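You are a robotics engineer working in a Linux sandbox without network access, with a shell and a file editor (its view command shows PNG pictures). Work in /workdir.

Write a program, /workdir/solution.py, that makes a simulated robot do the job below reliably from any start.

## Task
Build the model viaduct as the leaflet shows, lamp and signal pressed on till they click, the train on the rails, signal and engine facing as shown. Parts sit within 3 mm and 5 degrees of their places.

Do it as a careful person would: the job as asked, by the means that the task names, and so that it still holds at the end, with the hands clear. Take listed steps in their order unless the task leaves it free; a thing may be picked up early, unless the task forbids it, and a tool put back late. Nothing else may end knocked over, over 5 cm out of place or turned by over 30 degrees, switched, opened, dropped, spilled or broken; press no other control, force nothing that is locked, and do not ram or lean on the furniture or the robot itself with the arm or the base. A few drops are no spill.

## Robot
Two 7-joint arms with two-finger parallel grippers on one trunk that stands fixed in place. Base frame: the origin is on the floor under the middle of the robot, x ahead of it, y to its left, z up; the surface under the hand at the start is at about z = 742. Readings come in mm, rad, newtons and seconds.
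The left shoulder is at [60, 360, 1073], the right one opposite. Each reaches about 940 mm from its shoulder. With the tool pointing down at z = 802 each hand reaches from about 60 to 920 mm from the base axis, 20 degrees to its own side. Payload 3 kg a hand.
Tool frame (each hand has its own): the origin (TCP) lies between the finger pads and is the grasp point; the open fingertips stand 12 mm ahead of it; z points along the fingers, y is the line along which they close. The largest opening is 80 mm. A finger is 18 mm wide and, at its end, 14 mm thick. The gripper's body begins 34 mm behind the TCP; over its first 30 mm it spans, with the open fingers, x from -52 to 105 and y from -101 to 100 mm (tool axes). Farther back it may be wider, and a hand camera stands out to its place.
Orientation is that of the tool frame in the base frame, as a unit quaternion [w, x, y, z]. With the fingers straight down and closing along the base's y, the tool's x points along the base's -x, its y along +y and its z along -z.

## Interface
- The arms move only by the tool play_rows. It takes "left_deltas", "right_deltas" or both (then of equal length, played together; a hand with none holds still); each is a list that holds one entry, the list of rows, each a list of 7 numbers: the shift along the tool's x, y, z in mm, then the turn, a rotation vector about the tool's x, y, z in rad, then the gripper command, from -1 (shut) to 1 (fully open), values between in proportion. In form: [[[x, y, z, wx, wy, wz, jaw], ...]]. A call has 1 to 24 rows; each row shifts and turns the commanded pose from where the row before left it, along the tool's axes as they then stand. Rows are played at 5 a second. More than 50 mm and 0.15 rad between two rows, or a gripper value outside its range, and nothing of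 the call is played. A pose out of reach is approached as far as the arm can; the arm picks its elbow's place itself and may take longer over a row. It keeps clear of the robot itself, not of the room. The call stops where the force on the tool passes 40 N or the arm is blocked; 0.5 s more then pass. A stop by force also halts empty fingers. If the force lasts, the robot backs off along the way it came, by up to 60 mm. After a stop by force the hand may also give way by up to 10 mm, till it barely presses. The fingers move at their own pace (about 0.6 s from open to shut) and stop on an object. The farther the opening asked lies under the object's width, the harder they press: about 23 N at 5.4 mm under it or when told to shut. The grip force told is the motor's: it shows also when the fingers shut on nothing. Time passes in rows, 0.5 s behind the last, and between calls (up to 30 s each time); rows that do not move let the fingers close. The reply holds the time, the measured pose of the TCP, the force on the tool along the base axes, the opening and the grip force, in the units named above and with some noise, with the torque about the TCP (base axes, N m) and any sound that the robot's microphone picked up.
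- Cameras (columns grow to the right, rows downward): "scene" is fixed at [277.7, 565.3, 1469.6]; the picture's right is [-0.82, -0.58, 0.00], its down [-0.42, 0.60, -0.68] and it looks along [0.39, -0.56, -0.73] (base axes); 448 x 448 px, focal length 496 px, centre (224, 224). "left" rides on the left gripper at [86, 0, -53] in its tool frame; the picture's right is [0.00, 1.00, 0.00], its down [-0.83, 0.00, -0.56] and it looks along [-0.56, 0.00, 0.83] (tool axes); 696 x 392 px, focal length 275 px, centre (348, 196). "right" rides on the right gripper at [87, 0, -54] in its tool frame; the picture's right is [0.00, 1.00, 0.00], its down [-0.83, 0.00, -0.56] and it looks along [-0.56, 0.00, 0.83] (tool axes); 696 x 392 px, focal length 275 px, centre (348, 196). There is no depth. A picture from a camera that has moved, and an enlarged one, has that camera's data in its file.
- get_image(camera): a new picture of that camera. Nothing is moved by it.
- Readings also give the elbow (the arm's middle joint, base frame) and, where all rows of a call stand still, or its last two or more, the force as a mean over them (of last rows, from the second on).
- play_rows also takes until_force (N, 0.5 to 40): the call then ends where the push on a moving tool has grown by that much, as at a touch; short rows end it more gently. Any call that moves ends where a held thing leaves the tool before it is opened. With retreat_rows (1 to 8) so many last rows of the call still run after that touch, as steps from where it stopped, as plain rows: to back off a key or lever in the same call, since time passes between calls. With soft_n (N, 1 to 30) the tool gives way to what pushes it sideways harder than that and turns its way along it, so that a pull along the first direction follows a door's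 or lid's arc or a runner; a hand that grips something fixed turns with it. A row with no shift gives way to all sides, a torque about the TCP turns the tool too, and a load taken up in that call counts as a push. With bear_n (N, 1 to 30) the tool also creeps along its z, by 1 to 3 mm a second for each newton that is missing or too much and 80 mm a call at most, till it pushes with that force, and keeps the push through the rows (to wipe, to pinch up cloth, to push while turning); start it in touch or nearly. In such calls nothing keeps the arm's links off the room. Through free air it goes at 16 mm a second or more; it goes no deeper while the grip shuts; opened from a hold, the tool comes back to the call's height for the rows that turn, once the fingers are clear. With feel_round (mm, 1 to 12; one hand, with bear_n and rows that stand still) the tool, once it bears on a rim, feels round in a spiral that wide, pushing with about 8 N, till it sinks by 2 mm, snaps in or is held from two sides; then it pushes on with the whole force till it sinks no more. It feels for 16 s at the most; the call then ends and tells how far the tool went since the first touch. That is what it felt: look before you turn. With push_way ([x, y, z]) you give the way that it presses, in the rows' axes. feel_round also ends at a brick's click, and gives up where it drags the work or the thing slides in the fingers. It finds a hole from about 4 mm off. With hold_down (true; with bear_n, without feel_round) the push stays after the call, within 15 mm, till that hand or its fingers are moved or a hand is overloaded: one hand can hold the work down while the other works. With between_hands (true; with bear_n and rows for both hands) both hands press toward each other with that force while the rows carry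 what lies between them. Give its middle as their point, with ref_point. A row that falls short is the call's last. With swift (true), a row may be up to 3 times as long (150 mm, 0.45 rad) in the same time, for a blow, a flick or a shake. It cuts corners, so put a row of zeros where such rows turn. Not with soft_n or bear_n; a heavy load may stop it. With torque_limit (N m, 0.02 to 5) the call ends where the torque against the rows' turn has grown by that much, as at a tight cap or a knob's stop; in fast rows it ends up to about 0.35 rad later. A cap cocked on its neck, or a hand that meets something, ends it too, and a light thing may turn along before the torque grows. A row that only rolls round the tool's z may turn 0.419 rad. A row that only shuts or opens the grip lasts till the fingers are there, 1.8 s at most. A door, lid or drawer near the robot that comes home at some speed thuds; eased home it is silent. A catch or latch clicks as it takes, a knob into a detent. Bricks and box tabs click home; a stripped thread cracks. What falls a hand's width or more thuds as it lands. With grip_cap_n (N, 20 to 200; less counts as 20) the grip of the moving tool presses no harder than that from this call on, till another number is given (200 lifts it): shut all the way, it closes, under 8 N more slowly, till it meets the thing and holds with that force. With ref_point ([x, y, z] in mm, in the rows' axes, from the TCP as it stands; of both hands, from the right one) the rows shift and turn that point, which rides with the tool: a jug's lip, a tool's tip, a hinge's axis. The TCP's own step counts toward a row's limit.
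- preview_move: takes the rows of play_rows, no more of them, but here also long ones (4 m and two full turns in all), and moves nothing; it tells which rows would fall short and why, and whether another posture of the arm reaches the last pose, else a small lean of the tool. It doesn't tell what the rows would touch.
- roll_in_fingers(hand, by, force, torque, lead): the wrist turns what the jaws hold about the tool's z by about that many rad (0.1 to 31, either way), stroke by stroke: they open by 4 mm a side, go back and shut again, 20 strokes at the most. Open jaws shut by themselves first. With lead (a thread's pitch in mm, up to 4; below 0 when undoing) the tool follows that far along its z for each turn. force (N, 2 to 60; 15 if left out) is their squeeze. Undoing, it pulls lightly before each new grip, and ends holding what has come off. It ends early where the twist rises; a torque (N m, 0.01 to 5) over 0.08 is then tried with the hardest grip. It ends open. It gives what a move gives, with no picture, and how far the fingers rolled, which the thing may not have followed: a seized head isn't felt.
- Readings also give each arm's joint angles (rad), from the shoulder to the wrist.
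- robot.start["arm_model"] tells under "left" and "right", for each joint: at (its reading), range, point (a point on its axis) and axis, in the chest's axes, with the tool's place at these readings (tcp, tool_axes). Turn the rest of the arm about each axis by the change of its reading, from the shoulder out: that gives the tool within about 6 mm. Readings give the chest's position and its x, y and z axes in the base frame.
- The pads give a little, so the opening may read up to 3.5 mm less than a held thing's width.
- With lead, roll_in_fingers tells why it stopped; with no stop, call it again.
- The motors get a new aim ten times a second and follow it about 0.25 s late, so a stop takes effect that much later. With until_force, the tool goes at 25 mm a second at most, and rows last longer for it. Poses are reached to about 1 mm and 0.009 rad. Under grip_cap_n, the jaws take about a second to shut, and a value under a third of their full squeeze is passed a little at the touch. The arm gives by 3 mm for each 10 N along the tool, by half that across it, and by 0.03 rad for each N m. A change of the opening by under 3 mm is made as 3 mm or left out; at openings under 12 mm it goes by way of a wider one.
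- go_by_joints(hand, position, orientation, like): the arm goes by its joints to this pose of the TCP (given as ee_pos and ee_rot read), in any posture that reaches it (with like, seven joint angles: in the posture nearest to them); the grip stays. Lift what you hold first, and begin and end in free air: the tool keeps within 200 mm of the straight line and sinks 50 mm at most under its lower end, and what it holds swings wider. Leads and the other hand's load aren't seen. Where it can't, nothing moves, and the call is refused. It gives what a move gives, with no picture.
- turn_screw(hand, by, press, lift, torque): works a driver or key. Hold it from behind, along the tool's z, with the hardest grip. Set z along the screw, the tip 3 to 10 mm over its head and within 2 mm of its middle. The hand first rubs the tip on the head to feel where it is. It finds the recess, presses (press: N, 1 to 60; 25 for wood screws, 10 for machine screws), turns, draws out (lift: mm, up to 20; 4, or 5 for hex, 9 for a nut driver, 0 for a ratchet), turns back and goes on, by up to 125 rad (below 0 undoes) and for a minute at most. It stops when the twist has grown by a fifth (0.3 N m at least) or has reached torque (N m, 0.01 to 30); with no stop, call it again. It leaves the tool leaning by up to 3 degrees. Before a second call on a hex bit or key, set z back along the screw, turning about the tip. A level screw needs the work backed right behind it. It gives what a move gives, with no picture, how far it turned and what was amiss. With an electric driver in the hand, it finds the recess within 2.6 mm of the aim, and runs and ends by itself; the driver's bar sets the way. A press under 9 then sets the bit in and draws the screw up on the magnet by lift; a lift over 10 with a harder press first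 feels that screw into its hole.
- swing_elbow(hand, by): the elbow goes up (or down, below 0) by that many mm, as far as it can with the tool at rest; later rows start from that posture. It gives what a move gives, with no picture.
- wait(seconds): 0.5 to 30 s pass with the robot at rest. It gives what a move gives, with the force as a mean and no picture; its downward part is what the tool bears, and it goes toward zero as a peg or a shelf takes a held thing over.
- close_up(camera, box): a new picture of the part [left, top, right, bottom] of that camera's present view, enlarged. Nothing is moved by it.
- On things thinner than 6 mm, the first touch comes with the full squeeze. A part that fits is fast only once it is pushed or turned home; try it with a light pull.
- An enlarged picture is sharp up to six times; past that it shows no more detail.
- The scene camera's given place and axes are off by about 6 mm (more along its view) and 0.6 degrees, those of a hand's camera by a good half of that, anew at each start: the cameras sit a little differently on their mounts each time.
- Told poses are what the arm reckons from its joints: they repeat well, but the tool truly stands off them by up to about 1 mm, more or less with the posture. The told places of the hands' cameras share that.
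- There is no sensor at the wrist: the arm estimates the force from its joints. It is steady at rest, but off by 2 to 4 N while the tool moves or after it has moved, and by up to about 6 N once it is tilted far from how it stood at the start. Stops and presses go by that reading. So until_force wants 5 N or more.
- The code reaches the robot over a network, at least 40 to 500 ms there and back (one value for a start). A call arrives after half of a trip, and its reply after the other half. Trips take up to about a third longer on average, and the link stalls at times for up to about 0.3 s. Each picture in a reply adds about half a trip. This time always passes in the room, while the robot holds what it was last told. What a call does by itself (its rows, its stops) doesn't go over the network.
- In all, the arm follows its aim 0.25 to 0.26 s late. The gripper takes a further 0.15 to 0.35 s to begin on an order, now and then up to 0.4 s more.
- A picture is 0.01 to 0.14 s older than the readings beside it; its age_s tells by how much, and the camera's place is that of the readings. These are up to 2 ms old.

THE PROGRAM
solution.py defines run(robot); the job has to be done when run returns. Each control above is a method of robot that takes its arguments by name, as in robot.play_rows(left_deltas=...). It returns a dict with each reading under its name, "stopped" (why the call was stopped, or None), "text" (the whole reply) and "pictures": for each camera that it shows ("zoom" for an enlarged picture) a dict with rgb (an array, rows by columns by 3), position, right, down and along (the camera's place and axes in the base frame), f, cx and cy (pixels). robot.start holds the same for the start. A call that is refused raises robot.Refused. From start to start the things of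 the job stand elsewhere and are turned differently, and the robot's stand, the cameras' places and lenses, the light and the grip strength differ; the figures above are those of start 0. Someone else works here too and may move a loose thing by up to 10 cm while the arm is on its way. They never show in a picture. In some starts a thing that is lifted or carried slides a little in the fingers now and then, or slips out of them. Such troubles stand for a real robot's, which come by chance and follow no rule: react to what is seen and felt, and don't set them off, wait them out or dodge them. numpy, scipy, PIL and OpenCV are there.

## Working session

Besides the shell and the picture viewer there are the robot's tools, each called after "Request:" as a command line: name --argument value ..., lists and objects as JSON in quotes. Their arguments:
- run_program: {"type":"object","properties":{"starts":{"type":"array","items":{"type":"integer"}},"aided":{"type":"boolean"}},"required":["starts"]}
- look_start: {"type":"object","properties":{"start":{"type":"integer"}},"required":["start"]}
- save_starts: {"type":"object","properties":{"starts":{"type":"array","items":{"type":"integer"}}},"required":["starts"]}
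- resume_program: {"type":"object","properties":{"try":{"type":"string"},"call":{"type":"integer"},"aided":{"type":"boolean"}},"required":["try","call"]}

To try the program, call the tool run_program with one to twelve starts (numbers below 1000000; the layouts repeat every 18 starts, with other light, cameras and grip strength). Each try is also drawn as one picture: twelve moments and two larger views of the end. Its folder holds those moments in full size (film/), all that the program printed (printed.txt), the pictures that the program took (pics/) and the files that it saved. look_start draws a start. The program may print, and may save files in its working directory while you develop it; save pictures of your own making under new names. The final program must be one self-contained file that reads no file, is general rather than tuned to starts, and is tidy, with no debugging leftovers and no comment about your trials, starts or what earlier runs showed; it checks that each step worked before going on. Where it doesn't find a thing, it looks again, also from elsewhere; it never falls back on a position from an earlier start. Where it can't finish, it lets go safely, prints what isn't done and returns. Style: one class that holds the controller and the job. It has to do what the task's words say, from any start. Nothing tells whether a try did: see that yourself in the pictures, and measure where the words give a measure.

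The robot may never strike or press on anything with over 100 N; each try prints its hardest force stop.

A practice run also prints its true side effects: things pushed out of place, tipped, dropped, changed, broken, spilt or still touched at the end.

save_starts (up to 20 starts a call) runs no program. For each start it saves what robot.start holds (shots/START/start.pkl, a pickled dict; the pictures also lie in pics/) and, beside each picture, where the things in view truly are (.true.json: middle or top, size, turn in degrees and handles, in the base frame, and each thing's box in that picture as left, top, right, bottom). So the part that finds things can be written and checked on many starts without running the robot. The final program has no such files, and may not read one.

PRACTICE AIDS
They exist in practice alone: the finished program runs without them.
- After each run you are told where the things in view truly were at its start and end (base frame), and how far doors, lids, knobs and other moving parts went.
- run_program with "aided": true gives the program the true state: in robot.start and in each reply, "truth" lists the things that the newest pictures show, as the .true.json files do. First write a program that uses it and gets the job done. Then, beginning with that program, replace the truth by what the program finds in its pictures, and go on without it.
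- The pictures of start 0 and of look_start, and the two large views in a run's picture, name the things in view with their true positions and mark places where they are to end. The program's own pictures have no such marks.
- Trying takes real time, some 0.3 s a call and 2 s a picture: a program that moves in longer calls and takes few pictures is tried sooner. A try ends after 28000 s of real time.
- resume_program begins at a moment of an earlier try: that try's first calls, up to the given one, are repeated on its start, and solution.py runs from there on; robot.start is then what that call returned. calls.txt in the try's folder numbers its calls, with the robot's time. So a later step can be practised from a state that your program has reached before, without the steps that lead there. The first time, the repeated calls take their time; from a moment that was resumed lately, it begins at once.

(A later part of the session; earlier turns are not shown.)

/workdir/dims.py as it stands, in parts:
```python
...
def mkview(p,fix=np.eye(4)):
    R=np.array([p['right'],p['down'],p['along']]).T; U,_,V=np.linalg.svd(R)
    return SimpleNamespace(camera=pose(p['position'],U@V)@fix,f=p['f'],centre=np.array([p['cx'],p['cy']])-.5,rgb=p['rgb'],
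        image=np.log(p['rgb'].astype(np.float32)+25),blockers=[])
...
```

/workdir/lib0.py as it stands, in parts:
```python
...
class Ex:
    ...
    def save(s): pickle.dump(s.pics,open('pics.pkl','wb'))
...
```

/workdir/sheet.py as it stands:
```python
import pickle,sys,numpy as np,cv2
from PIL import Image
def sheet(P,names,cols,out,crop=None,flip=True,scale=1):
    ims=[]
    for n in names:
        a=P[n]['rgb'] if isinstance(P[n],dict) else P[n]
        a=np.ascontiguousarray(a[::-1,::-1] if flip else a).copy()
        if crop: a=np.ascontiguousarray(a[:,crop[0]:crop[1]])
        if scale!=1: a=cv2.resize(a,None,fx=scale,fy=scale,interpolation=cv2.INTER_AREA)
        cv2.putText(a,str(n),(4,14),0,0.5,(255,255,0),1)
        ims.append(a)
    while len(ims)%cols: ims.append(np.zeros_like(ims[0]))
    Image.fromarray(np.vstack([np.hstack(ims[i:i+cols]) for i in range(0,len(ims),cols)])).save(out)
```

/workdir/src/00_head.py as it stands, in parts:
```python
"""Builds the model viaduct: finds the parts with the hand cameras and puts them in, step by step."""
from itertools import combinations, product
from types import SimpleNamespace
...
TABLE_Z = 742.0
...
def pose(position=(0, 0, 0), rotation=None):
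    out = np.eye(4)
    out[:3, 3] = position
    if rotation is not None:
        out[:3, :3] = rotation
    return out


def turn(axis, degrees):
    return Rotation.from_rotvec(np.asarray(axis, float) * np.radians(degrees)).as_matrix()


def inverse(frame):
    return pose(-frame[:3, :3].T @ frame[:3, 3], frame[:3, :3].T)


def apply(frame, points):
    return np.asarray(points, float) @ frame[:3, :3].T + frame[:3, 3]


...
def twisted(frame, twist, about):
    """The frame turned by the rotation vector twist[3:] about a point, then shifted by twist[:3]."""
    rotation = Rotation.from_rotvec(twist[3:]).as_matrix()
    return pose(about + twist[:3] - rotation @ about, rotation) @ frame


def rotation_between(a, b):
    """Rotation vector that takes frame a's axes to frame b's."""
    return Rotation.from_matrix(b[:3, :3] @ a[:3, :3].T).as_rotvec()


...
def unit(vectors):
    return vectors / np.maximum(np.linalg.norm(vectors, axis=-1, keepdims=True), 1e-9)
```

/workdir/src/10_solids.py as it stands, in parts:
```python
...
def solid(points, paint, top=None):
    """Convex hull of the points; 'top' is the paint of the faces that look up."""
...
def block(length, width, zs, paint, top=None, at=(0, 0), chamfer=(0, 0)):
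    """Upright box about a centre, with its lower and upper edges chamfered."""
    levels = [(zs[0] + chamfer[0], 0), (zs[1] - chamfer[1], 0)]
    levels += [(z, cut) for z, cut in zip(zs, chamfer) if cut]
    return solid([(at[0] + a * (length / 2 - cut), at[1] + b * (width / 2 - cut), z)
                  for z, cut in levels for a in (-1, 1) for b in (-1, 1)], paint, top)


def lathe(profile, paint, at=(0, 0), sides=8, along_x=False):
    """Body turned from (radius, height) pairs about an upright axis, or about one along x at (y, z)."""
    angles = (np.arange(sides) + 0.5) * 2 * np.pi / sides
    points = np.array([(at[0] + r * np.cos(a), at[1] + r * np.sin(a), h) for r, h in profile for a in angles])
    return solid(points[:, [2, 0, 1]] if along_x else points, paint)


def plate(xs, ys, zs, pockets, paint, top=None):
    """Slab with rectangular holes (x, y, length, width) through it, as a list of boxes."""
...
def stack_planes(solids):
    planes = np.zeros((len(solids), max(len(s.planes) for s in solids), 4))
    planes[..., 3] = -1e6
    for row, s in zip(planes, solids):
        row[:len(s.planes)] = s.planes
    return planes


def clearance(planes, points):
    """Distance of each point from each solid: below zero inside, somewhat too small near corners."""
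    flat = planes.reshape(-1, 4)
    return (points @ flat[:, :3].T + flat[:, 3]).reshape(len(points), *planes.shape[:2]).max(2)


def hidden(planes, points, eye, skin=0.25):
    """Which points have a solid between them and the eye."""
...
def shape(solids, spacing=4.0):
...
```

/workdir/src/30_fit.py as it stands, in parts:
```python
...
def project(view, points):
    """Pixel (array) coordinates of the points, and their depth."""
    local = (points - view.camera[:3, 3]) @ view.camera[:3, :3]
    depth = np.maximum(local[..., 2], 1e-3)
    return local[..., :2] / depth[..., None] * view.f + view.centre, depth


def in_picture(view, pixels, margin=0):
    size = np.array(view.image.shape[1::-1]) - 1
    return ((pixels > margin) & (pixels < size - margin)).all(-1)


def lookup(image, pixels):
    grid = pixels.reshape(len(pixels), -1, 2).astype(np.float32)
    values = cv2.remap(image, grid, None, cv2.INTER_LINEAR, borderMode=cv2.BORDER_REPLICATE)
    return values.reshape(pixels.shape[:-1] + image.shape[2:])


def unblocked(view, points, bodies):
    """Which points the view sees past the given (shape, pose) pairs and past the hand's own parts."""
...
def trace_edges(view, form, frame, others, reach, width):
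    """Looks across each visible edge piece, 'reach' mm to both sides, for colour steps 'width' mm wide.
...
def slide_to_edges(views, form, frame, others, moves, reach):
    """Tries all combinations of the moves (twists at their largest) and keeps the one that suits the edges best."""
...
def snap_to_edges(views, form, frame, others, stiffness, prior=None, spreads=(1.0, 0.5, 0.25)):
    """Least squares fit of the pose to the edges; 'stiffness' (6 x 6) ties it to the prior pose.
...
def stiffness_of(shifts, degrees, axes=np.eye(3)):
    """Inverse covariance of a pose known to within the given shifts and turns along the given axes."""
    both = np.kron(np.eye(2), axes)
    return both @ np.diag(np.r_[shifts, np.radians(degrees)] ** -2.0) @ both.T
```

```bash
cd /workdir; cat > d4.py <<'E'
from dims import *
np.set_printoptions(legacy='1.25',suppress=True,precision=2,linewidth=170)
M=twisted(np.eye(4),np.r_[0.61,1.27,-8.64,np.radians([-0.23,-0.19,0.29])],np.zeros(3))
P=pickle.load(open('runs/003_start0/pics.pkl','rb')); v=mkview(P['a'],M)
def ray(v,uv): return v.camera[:3,:3]@np.r_[(np.array(uv)-v.centre)/v.f,1]
def hit(v,uv,p,n): d=ray(v,uv); return v.camera[:3,3]+d*((p-v.camera[:3,3])@n)/(d@n)
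f=lambda x,y:(695.5-x/2,391.5-y/2)
a=hit(v,f(380,583),np.r_[0,0,741],Z); b=hit(v,f(1066,591),np.r_[0,0,741],Z); print(a,b,np.linalg.norm(a-b))
n=unit(b-a); c=hit(v,f(1075,160),b,n); d=hit(v,f(381,200),a,n); print(c,d,np.degrees(np.arctan2(c[0]-b[0],c[2]-b[2])),np.degrees(np.arctan2(d[0]-a[0],d[2]-a[2])))
nn=unit(np.cross(n,c-b)); t=hit(v,f(720,93),a,nn); print('top',t,np.linalg.norm(np.cross(t-a,n)))
print('mat far edge',hit(v,f(500,596),np.r_[0,0,742],Z),hit(v,f(105,596),np.r_[0,0,742],Z),hit(v,f(1350,597),np.r_[0,0,742],Z))
# plan view
P=pickle.load(open('runs/004_start0/pics.pkl','rb')); im=P['p12']['rgb'][::-1,::-1]
src=np.float32([[149,128.5],[556.5,130],[556,310.5],[147,308]]); k=5
H=cv2.getPerspectiveTransform(src,np.float32([[0,0],[270,0],[270,120],[0,120]])*k)
w=cv2.warpPerspective(np.ascontiguousarray(im),H,(270*k,120*k),flags=cv2.INTER_CUBIC); w=np.clip(w*1.6,0,255).astype(np.uint8)
for x in range(-130,131,10):
    cv2.line(w,((x+135)*k,215),((x+135)*k,235),(0,255,255),1); cv2.putText(w,str(x),((x+135)*k-12,150),0,.4,(255,255,0),1); cv2.line(w,((x+135)*k,155),((x+135)*k,165),(0,255,255),1)
Image.fromarray(w[130:470]).save('v/a.png')
E
python3 d4.py
```

```text
[808.05 196.46 741.  ] [ 799.64 -226.9   741.  ] 423.4435370004189
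[ 927.26 -229.44  969.11] [927.54 194.09 947.08] 29.22665365953297 30.10626649754977
top [ 951.14  -16.15 1004.19] 301.5981700992634
mat far edge [797.01 118.18 742.  ] [798.32 357.97 742.  ] [ 793.48 -394.19  742.  ]
```

View /workdir/v/a.png

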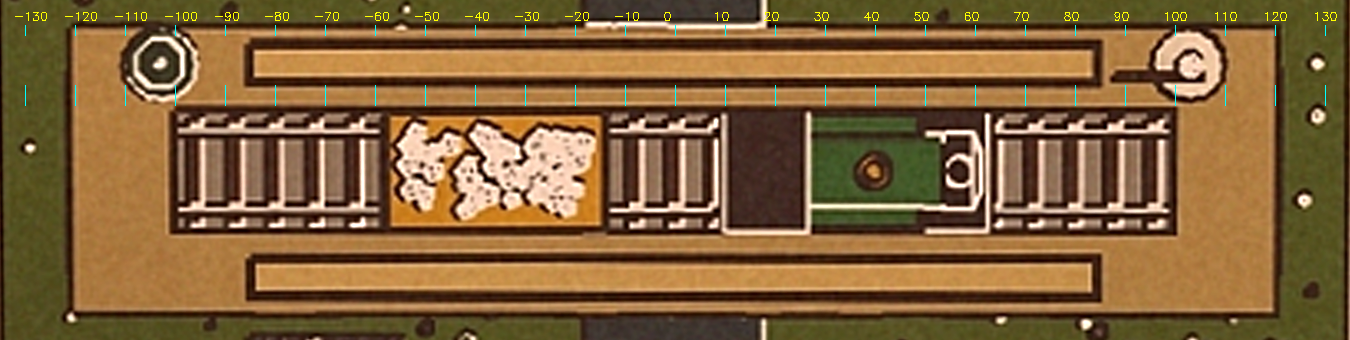

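```bash
cd /workdir; cat > src/20_kit.py <<'E'
# ---------------------------------------------------------------- the kit
# Each part's origin is the middle of its underside; x runs along the viaduct and z up.

def base_solids():
    solids = [block(270, 120, (0, 6), 'black'), box((-18, 18), (-60, 60), (6, 7.3), 'water')]
    for side in (-1, 1):
        xs = sorted((18 * side, 135 * side))
        pockets = [(35 * side, 0, 24.8, 40.8), (107 * side, 0, 28.8, 40.8)] + [(-70, -44, 30.8, 20.8)] * (side < 0)
        solids.append(box(xs, (-60, 60), (6, 9.2), 'earth', 'cream'))
        solids += plate(xs, (-60, 60), (9.2, 15), pockets, 'earth', 'grass')
    return solids


def pier_solids():
    return [block(24, 40, (0, 4.8), 'stone', chamfer=(1.2, 0)), block(19.8, 35.8, (4.8, 50), 'brick'),
            block(28, 44, (50, 54), 'stone', 'cream'), *plate((-14, 14), (-22, 22), (54, 59), [(0, 0, 20.8, 36.8)], 'stone')]


def abutment_solids():
    return [block(28, 40, (0, 4.6), 'stone', chamfer=(1.2, 0)), block(23.8, 35.8, (4.6, 50), 'brick'),
            box((-16, 14), (-22, 22), (50, 54), 'stone', 'cream'),
            *plate((-16, 14), (-22, 22), (54, 59), [(-6.9, 0, 11, 36.8)], 'stone'),
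            block(13, 35.9, (59, 90), 'brick', at=(5.45, 0)), block(13, 35.9, (90, 94), 'stone', at=(5.45, 0), chamfer=(0, 1.2))]


def hut_solids():
    roof = [(x, y, z) for x in (-15.4, 15.4) for y, z in ((-10.8, 21.3), (10.8, 21.3), (0, 30.2))]
    return [block(30, 20, (0, 5), 'earth', chamfer=(1, 0)), block(29.6, 19.9, (5, 21.3), 'wall'), solid(roof, 'wall', 'slate')]


def arch_solids():
    solids = [*plate((-34.55, 34.55), (-18, 18), (34.1, 40), [(0, 0, 17.6, 17.6)], 'red')]
    vault = [(25 * np.cos(a), 5 + 25 * np.sin(a)) for a in np.radians(np.linspace(0, 180, 9))]
    for (x0, z0), (x1, z1) in zip(vault, vault[1:]):
        solids.append(solid([(x, y, z) for y in (-17.9, 17.9) for x, low in ((x0, z0), (x1, z1)) for z in (low, 34.1)], 'brick'))
    for side in (-1, 1):
        solids.append(block(9.5, 36, (0, 4.9), 'stone', at=(29.75 * side, 0), chamfer=(1.2, 0)))
        solids.append(block(9.5, 35.8, (4.9, 34.1), 'brick', at=(29.75 * side, 0)))
    return solids


def deck_solids():
    pockets = [(0, 0, 200.8, 25), (0, 21.5, 170.8, 8.6), (0, -21.5, 170.8, 8.6)]
    return [*(block(16, 16, (0, 5), 'stone', at=(x, 0), chamfer=(1.2, 0)) for x in (-70, 0, 70)),
            block(242, 58.2, (5, 11), 'stone', 'cream'), *plate((-121, 121), (-29.1, 29.1), (11, 15), pockets, 'stone'),
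            *(lathe([(2.5, 15), (2.5, 20.3), (1.4, 22)], 'brass', (x, 21.5), 12) for x in (-103, 103))]


def track_solids():
    return [block(200, 24.2, (0, 9), 'ballast', chamfer=(1.2, 0)),
            *(block(200, 2.1, (9, 11.5), 'black', 'steel', at=(0, y)) for y in (-8.1, 8.1))]


def parapet_solids():
    return [block(170, 7.9, (0, 16.4), 'brick', chamfer=(1, 0)), block(170, 8.2, (16.4, 18.4), 'stone')]


def post_foot(paint):
    return [solid(lathe([(7.5, 0), (7.5, 8)], paint).points @ turn(Z, 22.5), paint), lathe([(7.5, 8), (7.5, 13), (2.9, 16)], paint)]


def lamp_solids():
    return [*post_foot('dark green'), lathe([(2.45, 16), (2, 38)], 'dark green'),
            lathe([(2.6, 38), (4.7, 45)], 'glass'), lathe([(5.2, 45), (0.8, 49)], 'dark green')]


def signal_solids():
    return [*post_foot('white'), lathe([(2.45, 16), (2, 51.5)], 'white'), lathe([(2.6, 51.5), (0.3, 55.5)], 'black'),
            box((-15, 2), (-3, -2), (43.4, 48), 'red')]


def wheels(xs):
    return [solid([(x + 6 * np.cos(a), y + side, 6 + 6 * np.sin(a)) for a in np.radians(range(0, 360, 30)) for side in (-1.2, 1.2)], 'black')
            for x in xs for y in (-7.5, 7.5)]


def wagon_solids():
    return [block(43, 23.6, (9, 12), 'black'), block(43.4, 23.6, (12, 25), 'yellow', 'load'), *wheels((-11, 11)),
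            *(block(1, 21.5, (7, 11.9), 'red', at=(x, 0)) for x in (-21.6, 21.6))]


def engine_solids():
    roof = [(x, side * y, z) for x in (-26, -9) for side in (-1, 1) for y, z in ((12.5, 36), (6.5, 39))]
    return [block(52, 24.2, (11, 14), 'black'), box((-25, -10), (-12.3, 12.3), (14, 36), 'green'), solid(roof, 'black'),
            box((-10, 14.2), (-12, 12), (14, 24.6), 'green'), lathe([(7.45, -10), (7.45, 18.2)], 'green', (0, 23.2), 12, True),
            lathe([(7.45, 18.2), (7.45, 24.5)], 'black', (0, 23.2), 12, True),
            lathe([(3.8, 29), (3.8, 33.2), (1.9, 35.2)], 'brass', (4.1, 0)), lathe([(2.2, 29), (2.9, 39)], 'black', (21.4, 0)),
            *(block(1, 22, (8.8, 13.9), 'red', at=(x, 0)) for x in (-26.5, 26.5)), *wheels((-13, 13))]


def leaflet_solids():
    foot, top = [(0, 0), (4, 0)], [(150, 260), (154, 260)]
    return [solid([(x, y, z) for x, z in foot + top for y in (-212, 212)], 'white')]


E
cat > dev.py <<'E'
import pickle,sys,json,time,glob,os
for f in sorted(glob.glob('/workdir/src/*.py')): exec(compile(open(f).read(),f,'exec'))
from PIL import Image
from sheet import sheet
np.set_printoptions(legacy='1.25',suppress=True,precision=2,linewidth=170)
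def mkview(p,fix=np.eye(4)):
    R=np.array([p['right'],p['down'],p['along']]).T; U,_,V=np.linalg.svd(R)
    return SimpleNamespace(camera=pose(p['position'],U@V)@fix,f=p['f'],centre=np.array([p['cx'],p['cy']])-.5,rgb=p['rgb'],
        image=np.log(p['rgb'].astype(np.float32)+25),blockers=[])
def overlay(v,form,T,others=(),img=None,col=(0,255,255)):
    img=v.rgb.copy() if img is None else img
    t=trace_edges(v,form,T,list(others),1,0.3)
    if t is None: return img
    P=apply(T,form.edges.points[t.index]);H=form.edges.half[t.index]@T[:3,:3].T*0.6
    for a,b in zip(project(v,P-H)[0],project(v,P+H)[0]):
        cv2.line(img,tuple(np.rint(a*16).astype(int)),tuple(np.rint(b*16).astype(int)),col,1,cv2.LINE_AA,4)
    return img
NAMES={'scenic river base':'base','tall brick abutment':'abutment','brick pier':'pier','long brick parapet':'parapet','brick arch':'arch','viaduct deck':'deck','railway track':'track','model steam engine':'engine','model coal wagon':'wagon','model lineside hut':'hut','model lamp post':'lamp','model railway signal':'signal'}
def things_of(tr): return tr['things'] if isinstance(tr,dict) else tr
E
cat > d5.py <<'E'
from dev import *
t=time.time(); F={k:shape(globals()[k+'_solids']()) for k in NAMES.values()}; print(time.time()-t,{k:(len(f.edges.points),len(f.faces.points)) for k,f in F.items()})
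data={};plans={};rows=[]
for s in (0,1,2,4,9,11,15,16):
    P=pickle.load(open(f'runs/007_start{s}/pics.pkl','rb'))
    W=[]
    for t in things_of(P['start']['truth']):
        k=NAMES[t['name']]; R=turn(Z,t['yaw'])@(turn(Y,t['tilt']) if k=='lamp' else np.eye(3)); W.append((k,pose(np.array(t['centre'])-R@F[k].centre,R)))
    B=W[0][1]
    for h in ('left','right'):
        vs=[mkview(P[f'c_{h}{k}']) for k in range(4)]; rel=[]
        for v in vs:
            T=B; Rc=v.camera[:3,:3]
            for r in (7,3): T=slide_to_edges([v],F['base'],T,[],np.hstack([Rc.T*r,np.zeros((3,3))]),r)
            rel.append(inverse(v.camera)@snap_to_edges([v],F['base'],T,[],stiffness_of([5,5,5],[1,1,1]))[0])
        def res(x):
            M=twisted(np.eye(4),x[:6],np.zeros(3)); Bx=pose((*x[6:8],742),turn(Z,x[8]))
            return np.concatenate([np.r_[(v.camera@M@r)[:3,3]-Bx[:3,3],rotation_between(Bx,v.camera@M@r)*300] for v,r in zip(vs,rel)])
        M=twisted(np.eye(4),least_squares(res,np.r_[np.zeros(6),B[:2,3],np.degrees(np.arctan2(B[1,0],B[0,0]))]).x[:6],np.zeros(3))
        data[s,h]=M
        mats=[]
        for i in range(6):
            v=mkview(P[f's_{h}{i}'],M); bodies=[(F[k],T) for k,T in W]
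            g=np.array([(x,y,742.) for x in np.arange(-130,130,6)+B[0,3] for y in np.arange(-300,300,6)+B[1,3]]); px=project(v,g)[0]; ok=in_picture(v,px,3); ok[ok]=unblocked(v,g[ok],bodies)
            if ok.sum()<300: continue
            mat=np.median(lookup(v.image,px[ok]),0); mats.append((np.exp(mat)-25).round().astype(int).tolist())
            rows.append((s,h,i,'mat','mat',np.ones(ok.sum()),lookup(v.image,px[ok]),mat))
            for k,T in W:
                f=F[k].faces; pts=apply(T,f.points); n=f.normals@T[:3,:3].T; px=project(v,pts)[0]
                ok=in_picture(v,px,3)&((unit(v.camera[:3,3]-pts)*n).sum(1)>.3); ok[ok]=unblocked(v,pts[ok],bodies)
                for p in set(f.paints[ok]):
                    m=ok&(f.paints==p); rows.append((s,h,i,k,p,n[m,2],lookup(v.image,px[m]),mat))
        print(s,h,mats)
    # plan panel
    v=mkview(P['s_right5'] if s in(4,11) else P['s_right2'],M); plans[s]=v.rgb[::-1,::-1][:130]
pickle.dump((data,rows),open('cal.pkl','wb'))
sheet(plans,list(plans),2,'v/a.png',flip=False)
E
python3 d5.py
```

```text
0.8023250102996826 {'base': (1072, 7726), 'abutment': (480, 1340), 'pier': (340, 1011), 'parapet': (458, 877), 'arch': (532, 1247), 'deck': (1194, 3883), 'track': (756, 1542), 'engine': (569, 740), 'wagon': (248, 509), 'hut': (178, 362), 'lamp': (192, 170), 'signal': (208, 198)}
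0 left [[90, 78, 74], [90, 77, 71], [97, 82, 74], [88, 75, 70], [87, 73, 66], [80, 66, 58]]
0 right [[102, 92, 90], [112, 100, 96], [99, 88, 83], [105, 95, 92], [97, 86, 81], [91, 80, 73]]
1 left [[95, 89, 88], [93, 86, 85], [98, 91, 87], [92, 84, 80]]
1 right [[85, 74, 71], [89, 77, 71], [93, 80, 73], [103, 90, 84], [90, 77, 70], [101, 86, 78]]
2 left [[107, 93, 86], [111, 98, 91], [117, 103, 96], [139, 124, 116], [119, 105, 97]]
2 right [[122, 110, 106], [106, 95, 90], [112, 100, 94], [119, 106, 102], [132, 117, 110], [112, 99, 92]]
4 left [[86, 76, 73], [96, 85, 80], [91, 79, 74], [82, 72, 67], [101, 90, 86], [103, 91, 85]]
4 right [[121, 112, 109], [96, 88, 82], [101, 93, 89], [108, 98, 94], [98, 89, 83]]
9 left [[87, 77, 73], [87, 77, 73], [89, 79, 74], [86, 77, 74]]
9 right [[116, 103, 100], [96, 85, 81], [104, 92, 88], [110, 99, 96], [100, 88, 84], [97, 86, 82]]
11 left [[92, 87, 84], [97, 90, 87], [88, 82, 77], [102, 96, 92], [91, 86, 83], [98, 93, 91]]
11 right [[124, 112, 107], [104, 93, 87], [108, 97, 93], [108, 96, 91], [107, 96, 91]]
15 left [[100, 90, 85], [88, 78, 74], [92, 83, 78], [93, 84, 81], [88, 79, 73]]
15 right [[124, 109, 104], [118, 103, 97], [118, 104, 98], [131, 116, 109], [120, 104, 98], [105, 91, 84]]
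16 left [[94, 83, 80], [104, 93, 88], [97, 86, 81], [94, 82, 75], [99, 86, 78]]
16 right [[108, 96, 92], [108, 95, 88], [105, 92, 84], [107, 95, 90], [87, 74, 67], [88, 75, 66]]
```

View /workdir/v/a.png

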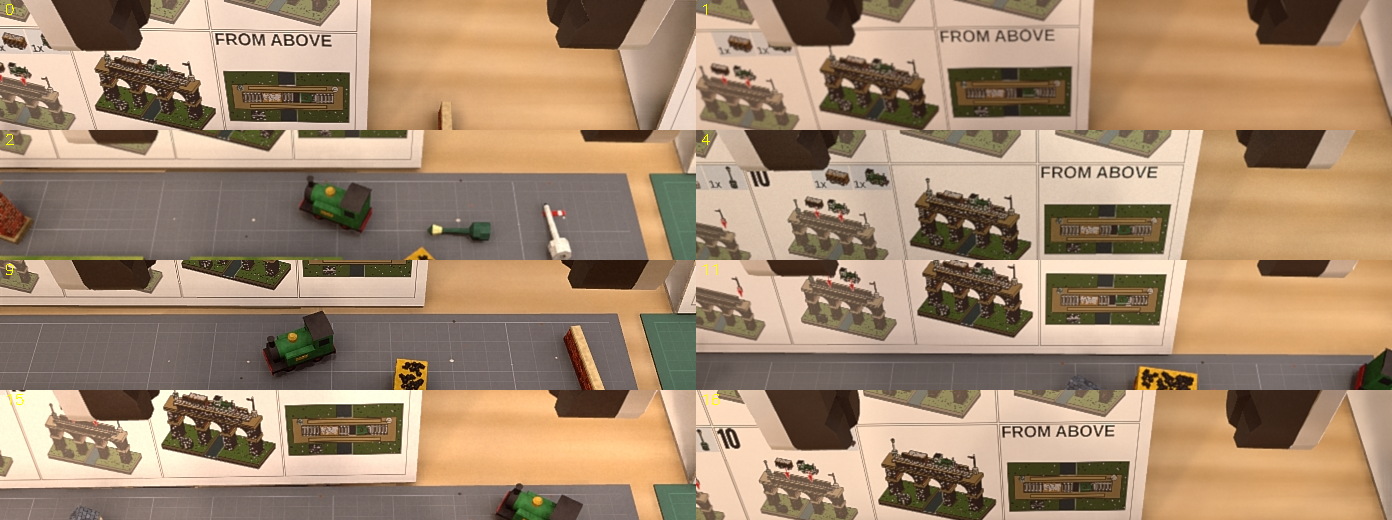

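```bash
cd /workdir; cat > d6.py <<'E'
from dev import *
data,rows=pickle.load(open('cal.pkl','rb'))
from collections import defaultdict
D=defaultdict(list)
def feat(c): return np.stack([c.mean(-1),c[...,0]-c[...,1],c[...,1]-c[...,2]],-1)
ref=np.median([feat(r[7]) for r in rows],0); print(ref, np.std([feat(r[7]) for r in rows],0))
for s,h,i,k,p,nz,c,mat in rows:
    c=c.reshape(-1,3); f=feat(c)-feat(mat)
    for up,m in (('up',nz>.6),('side',nz<=.6)):
        if m.any(): D[p,k,up].append(f[m])
for key in sorted(D):
    f=np.vstack(D[key]); 
    if len(f)>60: q=np.percentile(f,[12,50,88],axis=0); print('%-28s'%' '.join(key),len(f),*[q[:,j] for j in range(3)])
P=pickle.load(open('runs/007_start11/pics.pkl','rb'))
for n,b in (('s_right0',(100,600,30,150)),('s_right0',(60,200,330,380)),('s_right1',(30,150,240,280))):
    f=feat(np.log(P[n]['rgb'][b[2]:b[3],b[0]:b[1]]+25.)).reshape(-1,3)-ref; q=np.percentile(f,[12,50,88],axis=0); print(n,*[q[:,j] for j in range(3)])
E
python3 d6.py
```

```text
[4.73 0.1  0.04] [0.1  0.02 0.02]
ballast track side           1229 [-0.66 -0.3   0.19] [0.03 0.1  0.17] [0.05 0.1  0.17]
ballast track up             8182 [-0.37  0.1   0.41] [0.   0.05 0.2 ] [0.02 0.06 0.18]
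black base side              3992 [-1.33 -1.02 -0.43] [0.02 0.16 0.25] [-0.02  0.04  0.24]
black engine side            708 [-1.16 -0.92 -0.53] [-0.18  0.11  0.21] [0.01 0.07 0.37]
black engine up              1463 [-0.84 -0.46 -0.12] [-0.02  0.09  0.15] [-0.01  0.04  0.19]
black track side             765 [-0.    0.48  0.67] [-0.06 -0.02  0.04] [0.   0.03 0.07]
black wagon side             185 [-1.23 -1.01 -0.53] [0.11 0.28 0.4 ] [0.   0.11 0.52]
brass deck side              124 [-0.42  0.11  0.36] [0.12 0.19 0.29] [0.3  0.57 0.87]
brass engine side            62 [-0.33 -0.06  0.17] [-0.37  0.14  0.21] [0.55 0.79 0.89]
brass engine up              82 [-0.29  0.03  0.29] [-0.27  0.1   0.21] [0.52 0.71 0.88]
brick abutment side          9402 [-0.86 -0.6  -0.31] [0.29 0.63 0.75] [0.15 0.27 0.38]
brick arch side              5748 [-0.84 -0.64 -0.31] [0.19 0.53 0.77] [0.16 0.28 0.41]
brick arch up                1916 [-0.57 -0.29 -0.1 ] [0.39 0.45 0.6 ] [0.24 0.3  0.34]
brick parapet side           7078 [-1.03 -0.74 -0.24] [0.16 0.56 0.71] [0.06 0.22 0.41]
brick pier side              5191 [-0.89 -0.64 -0.33] [0.39 0.62 0.75] [0.15 0.27 0.37]
cream abutment up            759 [-0.31  0.08  0.31] [0.07 0.1  0.18] [0.17 0.22 0.3 ]
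cream base up                17078 [0.26 0.52 0.67] [0.02 0.05 0.07] [0.14 0.16 0.21]
cream deck up                23051 [0.22 0.5  0.7 ] [0.03 0.06 0.1 ] [0.15 0.18 0.26]
cream pier up                3042 [0.16 0.44 0.58] [0.05 0.07 0.11] [0.17 0.19 0.26]
dark green lamp side         447 [-1.   -0.55 -0.18] [-0.31 -0.16  0.02] [0.02 0.16 0.23]
dark green lamp up           693 [-0.6  -0.34 -0.06] [-0.34 -0.22 -0.01] [0.02 0.15 0.21]
earth base side              10191 [-0.85 -0.54 -0.03] [-0.1   0.13  0.24] [0.16 0.46 0.7 ]
earth hut side               303 [-0.76 -0.5  -0.2 ] [0.08 0.16 0.22] [0.06 0.15 0.27]
glass lamp up                103 [-0.46  0.28  0.62] [-0.3   0.    0.03] [0.17 0.29 0.39]
grass base up                81196 [-0.24 -0.04  0.12] [-0.17 -0.12 -0.08] [0.63 0.75 0.84]
green engine side            1569 [-0.94 -0.74 -0.34] [-0.54 -0.38 -0.01] [0.19 0.51 0.61]
green engine up              1050 [-0.53 -0.29 -0.06] [-0.57 -0.51 -0.07] [0.17 0.49 0.59]
load wagon up                1762 [-0.95 -0.26  0.21] [0.16 0.21 0.28] [0.1  0.73 1.1 ]
mat mat up                   81676 [-0.22 -0.    0.14] [-0.02  0.    0.04] [-0.03 -0.    0.04]
red arch side                2115 [-0.82 -0.55 -0.21] [0.54 0.72 0.85] [0.17 0.29 0.37]
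red arch up                  14558 [-0.34 -0.2  -0.07] [0.54 0.64 0.7 ] [0.24 0.31 0.34]
red engine side              65 [-0.81 -0.65 -0.43] [0.42 0.78 0.96] [0.02 0.05 0.09]
red wagon side               107 [-0.98 -0.82 -0.38] [0.34 0.84 1.08] [0.07 0.3  0.9 ]
red wagon up                 98 [-0.65 -0.4  -0.18] [0.25 0.31 0.68] [0.54 0.82 1.09]
slate hut up                 1829 [-0.39 -0.19  0.01] [-0.05 -0.02  0.03] [-0.08 -0.05 -0.01]
steel track up               1412 [-0.09  0.19  0.65] [-0.02  0.02  0.06] [0.01 0.04 0.08]
stone abutment side          2862 [-0.59 -0.11  0.22] [0.13 0.17 0.24] [0.19 0.37 0.48]
stone abutment up            2502 [-0.25  0.32  0.48] [0.1  0.13 0.19] [0.23 0.32 0.38]
stone arch side              571 [-0.83 -0.55 -0.27] [0.14 0.26 0.47] [0.15 0.3  0.43]
stone deck side              3954 [-0.41  0.07  0.5 ] [0.09 0.13 0.23] [0.25 0.31 0.52]
stone deck up                15616 [0.23 0.41 0.54] [0.08 0.11 0.13] [0.23 0.29 0.33]
stone parapet up             5833 [0.34 0.49 0.57] [0.06 0.1  0.12] [0.25 0.29 0.32]
stone pier side              2782 [-0.56 -0.09  0.27] [0.12 0.17 0.23] [0.21 0.39 0.51]
stone pier up                2152 [-0.4   0.38  0.52] [0.09 0.12 0.27] [0.23 0.3  0.36]
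wall hut side                1203 [-0.63 -0.12  0.17] [0.03 0.07 0.15] [0.04 0.11 0.19]
water base up                13511 [-0.31 -0.06  0.1 ] [-0.46 -0.4  -0.31] [-0.1  -0.07 -0.02]
yellow wagon side            847 [-0.7  -0.43 -0.09] [0.22 0.29 0.36] [0.5  1.   1.23]
s_right0 [0.43 0.52 0.6 ] [0.12 0.14 0.15] [0.24 0.26 0.29]
s_right0 [-0.27  0.    0.72] [-0.34 -0.3  -0.03] [-0.01  0.1   0.17]
s_right1 [-0.01  0.06  0.09] [-0.32 -0.31 -0.3 ] [0.11 0.12 0.13]
```

```bash
cd /workdir; cat >> src/20_kit.py <<'E'
def resting_poses(form, symmetry):
    """The ways a shape can lie on a flat top, each as a pose with the shape's centre over the origin."""
    hulls = [ConvexHull(s.points) for s in form.solids]
    mass_centre = np.average([h.points.mean(0) for h in hulls], axis=0, weights=[h.volume for h in hulls])
    facets = ConvexHull(form.corners).equations
    heights = -(facets[:, :3] @ mass_centre + facets[:, 3])
    downs = []
    for down in (-Z, X, -X, Y, -Y, Z):
        for _ in range(20):
            down = facets[np.argmax(facets[:, :3] @ down / heights), :3]
        if all(down @ twin[:3, :3] @ other < 0.95 for other in downs for twin in symmetry):
            downs.append(down)
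    poses = []
    for down in downs:
        rotation = Rotation.align_vectors([-Z], [down])[0].as_matrix()
        middle = rotation @ form.centre
        poses.append(pose((-middle[0], -middle[1], -(form.corners @ rotation[2]).min()), rotation))
    return poses


def make_kind(name, solids, fold=1, spacing=4.0):
    """A kind of part: its shape, the turns about z that leave it looking the same, and its ways to lie."""
    kind = shape(solids, spacing)
    kind.name = name
    kind.symmetry = [pose(rotation=turn(Z, 360 * i / fold)) for i in range(fold)]
    kind.rests = resting_poses(kind, kind.symmetry)
    return kind


def make_kit():
    kinds = [make_kind('base', base_solids(), spacing=5), make_kind('leaflet', leaflet_solids(), spacing=10),
             make_kind('abutment', abutment_solids()), make_kind('pier', pier_solids(), 2),
             make_kind('hut', hut_solids(), spacing=3), make_kind('arch', arch_solids(), 2),
             make_kind('deck', deck_solids()), make_kind('track', track_solids(), 2),
             make_kind('parapet', parapet_solids(), 2), make_kind('lamp', lamp_solids(), 8, 2.5),
             make_kind('signal', signal_solids(), spacing=2.5), make_kind('wagon', wagon_solids(), 2, 3),
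             make_kind('engine', engine_solids(), spacing=3)]
    return {kind.name: kind for kind in kinds}


# ---------------------------------------------------------------- the hand, in the tool frame

def finger_solids(gap, grown=0.0):
    """Pad, slanting shank and root of both fingers."""
    sections = [(9, [(12, 0, 14.5), (-8, 0, 15.5)]), (10, [(-6, 8, 14.5), (-23, 17, 26.5)]),
                (10.5, [(-23, 10.5, 26.5), (-36, 10.5, 26.5)])]
    return [solid([(a * (half + grown), side * (gap / 2 + y), z + grown * (z > 0)) for a in (-1, 1)
                   for z, inner, outer in levels for y in (inner - grown, outer + grown)], 'black')
            for side in (-1, 1) for half, levels in sections]


def hand_body_solids():
    """Palm, the box on its back, the camera on its stalk, and the wrist."""
    camera = [(75, -66), (92, -48), (113, -62), (97, -84), (30, -98), (30, -85)]
    return [solid([(a * x, b * y, z) for x, y, z in ((20, 101, -34), (32, 104, -102)) for a in (-1, 1) for b in (-1, 1)], 'white'),
            box((-52, -20), (-17, 17), (-84, -44), 'black'),
            solid([(x, y, z) for x, z in camera for y in (-16, 16)], 'black'),
            lathe([(52, -270), (50, -100)], 'white'), box((0, 80), (-80, 80), (-160, -110), 'white')]


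def body(solids):
    """Just enough of a shape to block a view or bump into things."""
    corners = np.vstack([s.points for s in solids])
    centre = (corners.min(0) + corners.max(0)) / 2
    return SimpleNamespace(solids=solids, planes=stack_planes(solids), corners=corners, centre=centre,
                           radius=np.linalg.norm(corners - centre, axis=1).max())


E
cat > src/35_find.py <<'E'
# ---------------------------------------------------------------- finding things in pictures

# Brightness, red over green and green over blue (logarithms, against the grey mat), then the leeway of each.
PAINTS = {
    'ballast': (0.05, 0.08, 0.09, 0.55, 0.12, 0.11), 'black': (-0.6, 0.08, 0.04, 0.5, 0.12, 0.12),
    'brass': (0.05, 0.17, 0.8, 0.45, 0.12, 0.3), 'brick': (-0.35, 0.6, 0.27, 0.45, 0.24, 0.15),
    'cream': (0.45, 0.06, 0.19, 0.45, 0.07, 0.08), 'dark green': (-0.45, -0.24, 0.16, 0.38, 0.13, 0.11),
    'door': (-0.55, -0.12, -0.04, 0.4, 0.16, 0.1), 'earth': (-0.3, 0.2, 0.27, 0.45, 0.12, 0.2),
    'glass': (0.45, 0.02, 0.35, 0.45, 0.1, 0.16), 'grass': (-0.04, -0.12, 0.75, 0.4, 0.1, 0.22),
    'green': (-0.35, -0.5, 0.5, 0.45, 0.18, 0.18), 'load': (-0.3, 0.2, 0.6, 0.9, 0.12, 0.7),
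    'mat': (-0.03, 0.0, 0.0, 0.35, 0.06, 0.05), 'red': (-0.25, 0.72, 0.25, 0.4, 0.25, 0.22),
    'slate': (-0.2, -0.03, -0.06, 0.35, 0.07, 0.045), 'steel': (0.5, 0.0, 0.03, 0.45, 0.08, 0.08),
    'stone': (0.35, 0.13, 0.33, 0.45, 0.09, 0.15), 'wall': (0.1, 0.09, 0.14, 0.5, 0.1, 0.12),
    'water': (-0.05, -0.4, -0.07, 0.45, 0.15, 0.1), 'white': (0.62, -0.01, 0.02, 0.33, 0.08, 0.07),
    'wood': (0.45, 0.15, 0.28, 0.35, 0.07, 0.1), 'yellow': (-0.05, 0.27, 1.05, 0.5, 0.12, 0.3),
}
MAT_COLOUR = np.array([4.73, 0.10, 0.04], np.float32)
CELL = 2.0


def tones(image):
    return np.stack([image.mean(-1), image[..., 0] - image[..., 1], image[..., 1] - image[..., 2]], -1)


def likeness(colours, paint, shade=0.0):
    """How well colours suit a paint, 0 to 1; 'shade' is how much darker than from above the face should be."""
    spec = np.array(PAINTS[paint], np.float32)
    miss = colours - spec[:3]
    miss[..., 0] += shade
    return 1 / (1 + ((miss / spec[3:]) ** 2).sum(-1) ** 2 / 4)


def make_view(picture, camera, blockers):
    """A picture made ready for use: logarithmic, balanced on the grey mat, with what blocks it masked."""
    image = np.log(picture['rgb'].astype(np.float32) + 25)
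    colours = tones(cv2.GaussianBlur(image, (0, 0), 1.0)) - MAT_COLOUR
    sparse = colours[::4, ::4].reshape(-1, 3)
    grey = sparse[(np.abs(sparse) < (0.4, 0.08, 0.07)).all(1)]
    if len(grey) > 0.1 * len(sparse):
        colours -= np.median(grey, axis=0)
    view = SimpleNamespace(image=image, colours=colours, camera=camera, f=picture['f'], blockers=blockers,
                           centre=np.array([picture['cx'], picture['cy']]) - 0.5,
                           mask=np.ones(image.shape[:2], np.float32))
    for form, frame in blockers:
        for s in form.solids:
            outline = cv2.convexHull(project(view, apply(frame, s.points))[0].clip(-2e4, 2e4).astype(np.int32))
            cv2.fillConvexPoly(view.mask, outline, 0)
    return view


def plan_layer(views, area, z):
    """The pictures laid on the level plane at height z over area (x0, y0, x1, y1), in cells, rows along x.

    Gives the mean colour, the mean direction of edges (as cosine and sine of twice their normal's angle)
    and the number of pictures that show each cell.
    """
    rows, columns = int((area[2] - area[0]) / CELL), int((area[3] - area[1]) / CELL)
    colours, edges = np.zeros((rows, columns, 3), np.float32), np.zeros((rows, columns, 2), np.float32)
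    count = np.zeros((rows, columns, 1), np.float32)
    fine = CELL / 2
    for view in views:
        origin = np.array([area[0] - fine / 2, area[1] - fine / 2, z]) - view.camera[:3, 3]
        lens = np.array([[view.f, 0, view.centre[0]], [0, view.f, view.centre[1]], [0, 0, 1]])
        warp = lens @ view.camera[:3, :3].T @ np.column_stack([fine * Y, fine * X, origin])
        flat, seen = (cv2.warpPerspective(image, warp, (2 * columns, 2 * rows), flags=cv2.INTER_LINEAR | cv2.WARP_INVERSE_MAP)
                      for image in (view.colours, view.mask))
        seen = cv2.erode((seen > 0.99).astype(np.uint8), np.ones((5, 5), np.uint8))
        left, top, width, height = cv2.boundingRect(seen[::2, ::2].copy())
        if width == 0:
            continue
        cells, crop = np.s_[top:top + height, left:left + width], np.s_[2 * top:2 * (top + height), 2 * left:2 * (left + width)]
        flat = cv2.GaussianBlur(flat[crop], (0, 0), 0.7)
        dx, dy = (cv2.Sobel(flat, cv2.CV_32F, a, b, scale=0.25) for a, b in ((0, 1), (1, 0)))
        xx, xy, yy = (np.einsum('ijk,ijk->ij', a, b) for a, b in ((dx, dx), (dx, dy), (dy, dy)))
        direction = np.dstack([xx - yy, 2 * xy]) / (xx + yy + 0.14 ** 2)[..., None]
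        weight = seen[crop][::2, ::2, None]
        colours[cells] += weight * flat[::2, ::2]
        edges[cells] += weight * cv2.GaussianBlur(direction, (0, 0), 1.1)[::2, ::2]
        count[cells] += weight
    return colours / np.maximum(count, 1), edges / np.maximum(count, 1), count[..., 0]


def look_from_above(kind, rest):
    """A few surface points with their paint, and edge points with their direction, that show from above."""
    back = inverse(rest)
    eye = apply(back, 5000 * Z)
    up = back[:3, 2]
    faces, edges = kind.faces, kind.edges
    spots = np.flatnonzero((faces.normals @ up > 0.5) & (faces.points @ up + rest[2, 3] < 100))
    spots = spots[~hidden(kind.planes, faces.points[spots], eye)]
    tops = (edges.normals @ up > 0.2).sum(1)
    flat = np.abs(unit(edges.half) @ up) < 0.9
    lines = np.flatnonzero(flat & ((tops == 1) | (tops == 2) & (edges.crisp == 1)) & (edges.points @ up + rest[2, 3] < 100))
    lines = lines[~hidden(kind.planes, edges.points[lines], eye)]
    random = np.random.default_rng(0)
    spots = random.permutation(spots)[:40]
    length = np.linalg.norm(edges.half[lines], axis=1)
    lines = random.choice(lines, min(len(lines), 70), replace=False, p=length / length.sum())
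    along = edges.half[lines] @ rest[:3, :3].T
    return (apply(rest, faces.points[spots]), faces.paints[spots],
            apply(rest, edges.points[lines]), np.arctan2(along[:, 1], along[:, 0]) + np.pi / 2)


def likely_poses(layer, area, kind, rest, level, taken, count):
    """The best matches, seen from above, of a kind lying in one way on a top at height 'level'."""
    spots, paints, lines, normals = look_from_above(kind, rest)
    reach = np.linalg.norm(np.vstack([spots, lines])[:, :2], axis=1).max()
    pad = int(reach / CELL) + 2
    maps = {}

    def padded(z, paint):
        key = (4 * round((level + z) / 4), paint)
        if key not in maps:
            colours, edges, seen = layer(key[0])
            image = edges if paint is None else np.where(seen > 0, likeness(colours, paint), 0.5)[..., None]
            maps[key] = np.pad(image.transpose(2, 0, 1), ((0, 0), (pad, pad), (pad, pad))).astype(np.float32)
        return maps[key]

    rows, columns = layer(4 * round(level / 4))[2].shape
    best, best_yaw = np.zeros((rows, columns), np.float32), np.zeros((rows, columns))
    for yaw in np.linspace(0, 360, 4 * int(np.clip(0.55 * reach, 9, 90)), endpoint=False):
        rotation = turn(Z, yaw)[:2, :2] / CELL
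        colour, edge = np.zeros_like(best), np.zeros_like(best)
        for (i, j), z, paint in zip(np.rint(spots[:, :2] @ rotation.T).astype(int) + pad, spots[:, 2], paints):
            colour += padded(z, paint)[0, i:i + rows, j:j + columns]
        for (i, j), z, angle in zip(np.rint(lines[:, :2] @ rotation.T).astype(int) + pad, lines[:, 2], 2 * (normals + np.radians(yaw))):
            cosine, sine = padded(z, None)[:, i:i + rows, j:j + columns]
            edge += cv2.addWeighted(cosine, np.cos(angle), sine, np.sin(angle), 0)
        score = edge * colour ** 2
        best_yaw[score > best] = yaw
        np.maximum(best, score, out=best)
    peaks = np.argwhere((best == ndimage.maximum_filter(best, 9)) & (best > 0))
    peaks = peaks[np.argsort(-best[tuple(peaks.T)])][:20 * count]
    frames = (pose((area[0] + CELL * i, area[1] + CELL * j, level), turn(Z, best_yaw[i, j])) @ rest for i, j in peaks)
    return list(islice((frame for frame in frames if not overlaps(kind, frame, taken)), count))


def overlaps(kind, frame, bodies, depth=2.5):
    """Whether the shape reaches into any of the (shape, pose) pairs."""
    points = apply(frame, kind.faces.points[::max(1, len(kind.faces.points) // 150)])
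    middle = apply(frame, kind.centre)
    for form, place in bodies:
        if np.linalg.norm(apply(place, form.centre) - middle) < form.radius + kind.radius:
            local = apply(inverse(place), points)
            if (clearance(form.planes, local).min(1) < 0).mean() > 0.1 or clearance(form.planes, local).min() < -depth:
                return True
    return False


def colour_match(views, form, frame, others):
    """How well the visible surface has its paints, 0 to 1, and how much of it the pictures show."""
    pick = slice(None, None, max(1, len(form.faces.points) // 900))
    points, paints = apply(frame, form.faces.points[pick]), form.faces.paints[pick]
    normals = form.faces.normals[pick] @ frame[:3, :3].T
    suits, showing = {}, 0.0
    for view in views:
        pixels = project(view, points)[0]
        seen = (unit(view.camera[:3, 3] - points) * normals).sum(1) > 0.25
        seen[seen] = ~hidden(form.planes, form.faces.points[pick][seen], apply(inverse(frame), view.camera[:3, 3]))
        possible = seen.sum()
        seen &= in_picture(view, pixels, 2)
        seen[seen] = unblocked(view, points[seen], others)
        showing = max(showing, seen.sum() / max(possible, 1))
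        for paint in set(paints[seen]):
            chosen = seen & (paints == paint)
            shade = 0.3 * (1 - normals[chosen, 2].clip(0))
            suits.setdefault(paint, []).extend(likeness(lookup(view.colours, pixels[chosen])[:, 0] if False else lookup(view.colours, pixels[chosen]), paint, shade))
    if not suits:
        return 0.0, 0.0
    means = [np.log(np.mean(values) + 0.03) for values in suits.values()]
    return np.exp(np.average(means, weights=[len(values) ** 0.5 for values in suits.values()])), showing


def settle(views, kind, frame, others, reach=4.0):
    """Fits a thing that rests on a top to the pictures; gives its pose and how sure that is, 0 to 1."""
    moves = np.array([[reach, 0, 0, 0, 0, 0], [0, reach, 0, 0, 0, 0], [0, 0, 0, 0, 0, min(reach / kind.radius, 0.2)]])
    start = slide_to_edges(views, kind, frame, others, moves, reach)
    lean = 1.5 if kind.radius < 70 else 0.6
    frame, support, _ = snap_to_edges(views, kind, start, others, stiffness_of((4, 4, 0.7), (lean, lean, 5)), spreads=(1.5, 0.8, 0.4))
    colour, showing = colour_match(views, kind, frame, others)
    return frame, support * colour * min(1.0, 0.4 + showing)


def best_views(views, point, count=3):
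    """The pictures that show a point largest and nearest to their middle."""
    def worth(view):
        pixel, depth = project(view, point)
        edge = min(*pixel, *(np.array(view.image.shape[1::-1]) - pixel))
        return min(edge * depth / view.f, 40) * view.f / depth
    return sorted((view for view in views if worth(view) > 0), key=worth, reverse=True)[:count]


def search(views, layer, area, kind, rests, known, level=TABLE_Z, count=4):
    """All fair matches of a kind within the area, clear of the known things: (sureness, pose), best first."""
    found = []
    for rest in rests:
        for frame in likely_poses(layer, area, kind, rest, level, known, count):
            near = best_views(views, apply(frame, kind.centre))
            tries = [settle(near, kind, frame, known)]
            flipped = twisted(tries[0][0], np.r_[0, 0, 0, 0, 0, np.pi], apply(tries[0][0], kind.centre))
            tries.append(settle(near, kind, flipped, known))
            frame, sureness = max(tries, key=lambda item: item[1])
            if not overlaps(kind, frame, known):
                found.append((sureness, frame))
    return sorted(found, key=lambda item: -item[0])


E
sed -i 's/lookup(view.colours, pixels\[chosen\])\[:, 0\] if False else //' src/35_find.py
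sed -i 's/from itertools import combinations, product/from functools import cache, partial\nfrom itertools import combinations, islice, product/' src/00_head.py
cat >> dev.py <<'E'
def realview(p,M=np.eye(4),gap=80):
    R=np.array([p['right'],p['down'],p['along']]).T; U,_,V=np.linalg.svd(R); cam=pose(p['position'],U@V)
    tool=cam@inverse(pose((86,0,-53),np.array([[0,1,0],[-.8273,0,-.5617],[-.5617,0,.8273]]).T))
    v=make_view(p,cam@M,[(body(finger_solids(gap,1.5)),tool)]); v.rgb=p['rgb']; return v
def yawof(T): return np.degrees(np.arctan2(T[1,0],T[0,0]))
E
cat > d7.py <<'E'
from dev import *
K=make_kit(); cal=pickle.load(open('cal.pkl','rb'))[0]
if len(sys.argv)<2:
  for k,f in K.items(): print(k,[inverse(r)[:3,2].round(2).tolist() for r in f.rests])
COUNT=dict(base=1,leaflet=2,deck=1,track=1,arch=3,abutment=2,pier=2,parapet=2,engine=1,wagon=1,signal=1,lamp=1,hut=1)
for s in map(int,sys.argv[1:] or [0]):
    P=pickle.load(open(f'runs/007_start{s}/pics.pkl','rb')); t0=time.time()
    views=[realview(P[f's_{h}{i}'],cal[s,h]) for h in('left','right') for i in range(6)]
    area=(400,-560,1040,560); layer=cache(partial(plan_layer,views,area)); known=[]; tr=things_of(P['start']['truth']); out=[]
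    for name,n in COUNT.items():
        k=K[name]; rests=[r for r in k.rests if (abs(r[2,2])<.5 if name in('lamp','signal') else r[2,2]>.9)]
        if name=='leaflet': rests=[np.eye(4)]
        res=search(views,layer,area,k,rests,known,count=n+3); got=[]
        for sc,T in res:
            if overlaps(k,T,known): continue
            c=apply(T,k.centre); d=min([np.linalg.norm(c-t['centre']) for t in tr if NAMES.get(t['name'])==name] or [-1])
            dy=min([abs((yawof(T)-t['yaw']+180/len(k.symmetry))%(360/len(k.symmetry))-180/len(k.symmetry)) for t in tr if NAMES.get(t['name'])==name] or [-1])
            if len(got)<n: known.append((k,T)); got.append(f'{sc:.2f}'+(f'({c[:2].round()},{yawof(T):.0f})' if d<0 else f'!d={d:.0f},{dy:.0f}' if d>2.5 or(dy>3 and name!='lamp') else ''))
            else: got.append(f'| {sc:.2f}'); break
        out.append(name+' '+' '.join(got))
    print(s,round(time.time()-t0),'; '.join(out),flush=True)
E
python3 d7.py
```

```text
base [[0.0, 0.0, 1.0], [-1.0, 0.0, 0.0], [1.0, 0.0, 0.0], [-0.0, -1.0, 0.0], [0.0, 1.0, 0.0], [-0.0, 0.0, -1.0]]
leaflet [[-0.87, 0.0, 0.5], [0.87, 0.0, -0.5], [-0.0, -1.0, 0.0], [0.0, 1.0, 0.0]]
abutment [[0.0, 0.0, 1.0], [-1.0, 0.0, 0.0], [1.0, 0.0, 0.04], [-0.0, -1.0, 0.04], [0.0, 1.0, 0.04], [-0.0, 0.0, -1.0]]
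pier [[0.0, 0.0, 1.0], [-1.0, 0.0, 0.04], [-0.0, -1.0, 0.04], [-0.0, 0.0, -1.0]]
hut [[0.0, 0.0, 1.0], [-1.0, 0.0, 0.02], [1.0, 0.0, 0.02], [-0.0, -1.0, 0.04], [0.0, 1.0, 0.04], [0.0, 0.64, -0.77]]
arch [[0.0, 0.0, 1.0], [-1.0, 0.0, 0.0], [-0.0, -1.0, 0.0], [-0.0, 0.0, -1.0]]
deck [[0.0, 0.0, 1.0], [-1.0, 0.0, 0.0], [1.0, 0.0, 0.0], [-0.0, -1.0, 0.0], [0.0, 1.0, 0.0], [0.0, 0.14, -0.99]]
track [[0.0, 0.0, 1.0], [-1.0, 0.0, 0.0], [-0.0, -1.0, 0.0], [-0.0, 0.0, -1.0]]
parapet [[0.0, 0.0, 1.0], [-1.0, 0.0, 0.0], [-0.0, -1.0, 0.01], [-0.0, 0.0, -1.0]]
lamp [[0.0, 0.0, 1.0], [-1.0, 0.0, -0.07], [-0.0, 0.0, -1.0]]
signal [[0.0, 0.0, 1.0], [-0.99, 0.0, -0.12], [0.91, -0.38, 0.14], [-0.0, -0.99, -0.12], [0.0, 0.99, -0.11], [-0.0, 0.0, -1.0]]
wagon [[0.0, 0.0, 1.0], [-1.0, 0.0, -0.03], [-0.0, -1.0, 0.0], [-0.0, 0.0, -1.0]]
engine [[0.0, 0.0, 1.0], [-0.99, 0.0, -0.12], [1.0, 0.0, -0.04], [-0.0, -1.0, 0.01], [-0.0, 1.0, 0.01], [-0.0, 0.0, -1.0]]
0 31 base 0.75!d=2,180; leaflet ; deck 0.69; track 0.77!d=3,0 | 0.22; arch 0.91 0.72 0.71 | 0.17; abutment 0.68 0.61 | 0.10; pier 0.69 0.68 | 0.23; parapet 0.80 0.47 | 0.15; engine 0.56 | 0.05; wagon 0.49 | 0.11; signal 0.62([ 753. -344.],-92) | 0.22; lamp 0.52!d=3,1 | 0.12; hut 0.68!d=1,180 | 0.16
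```

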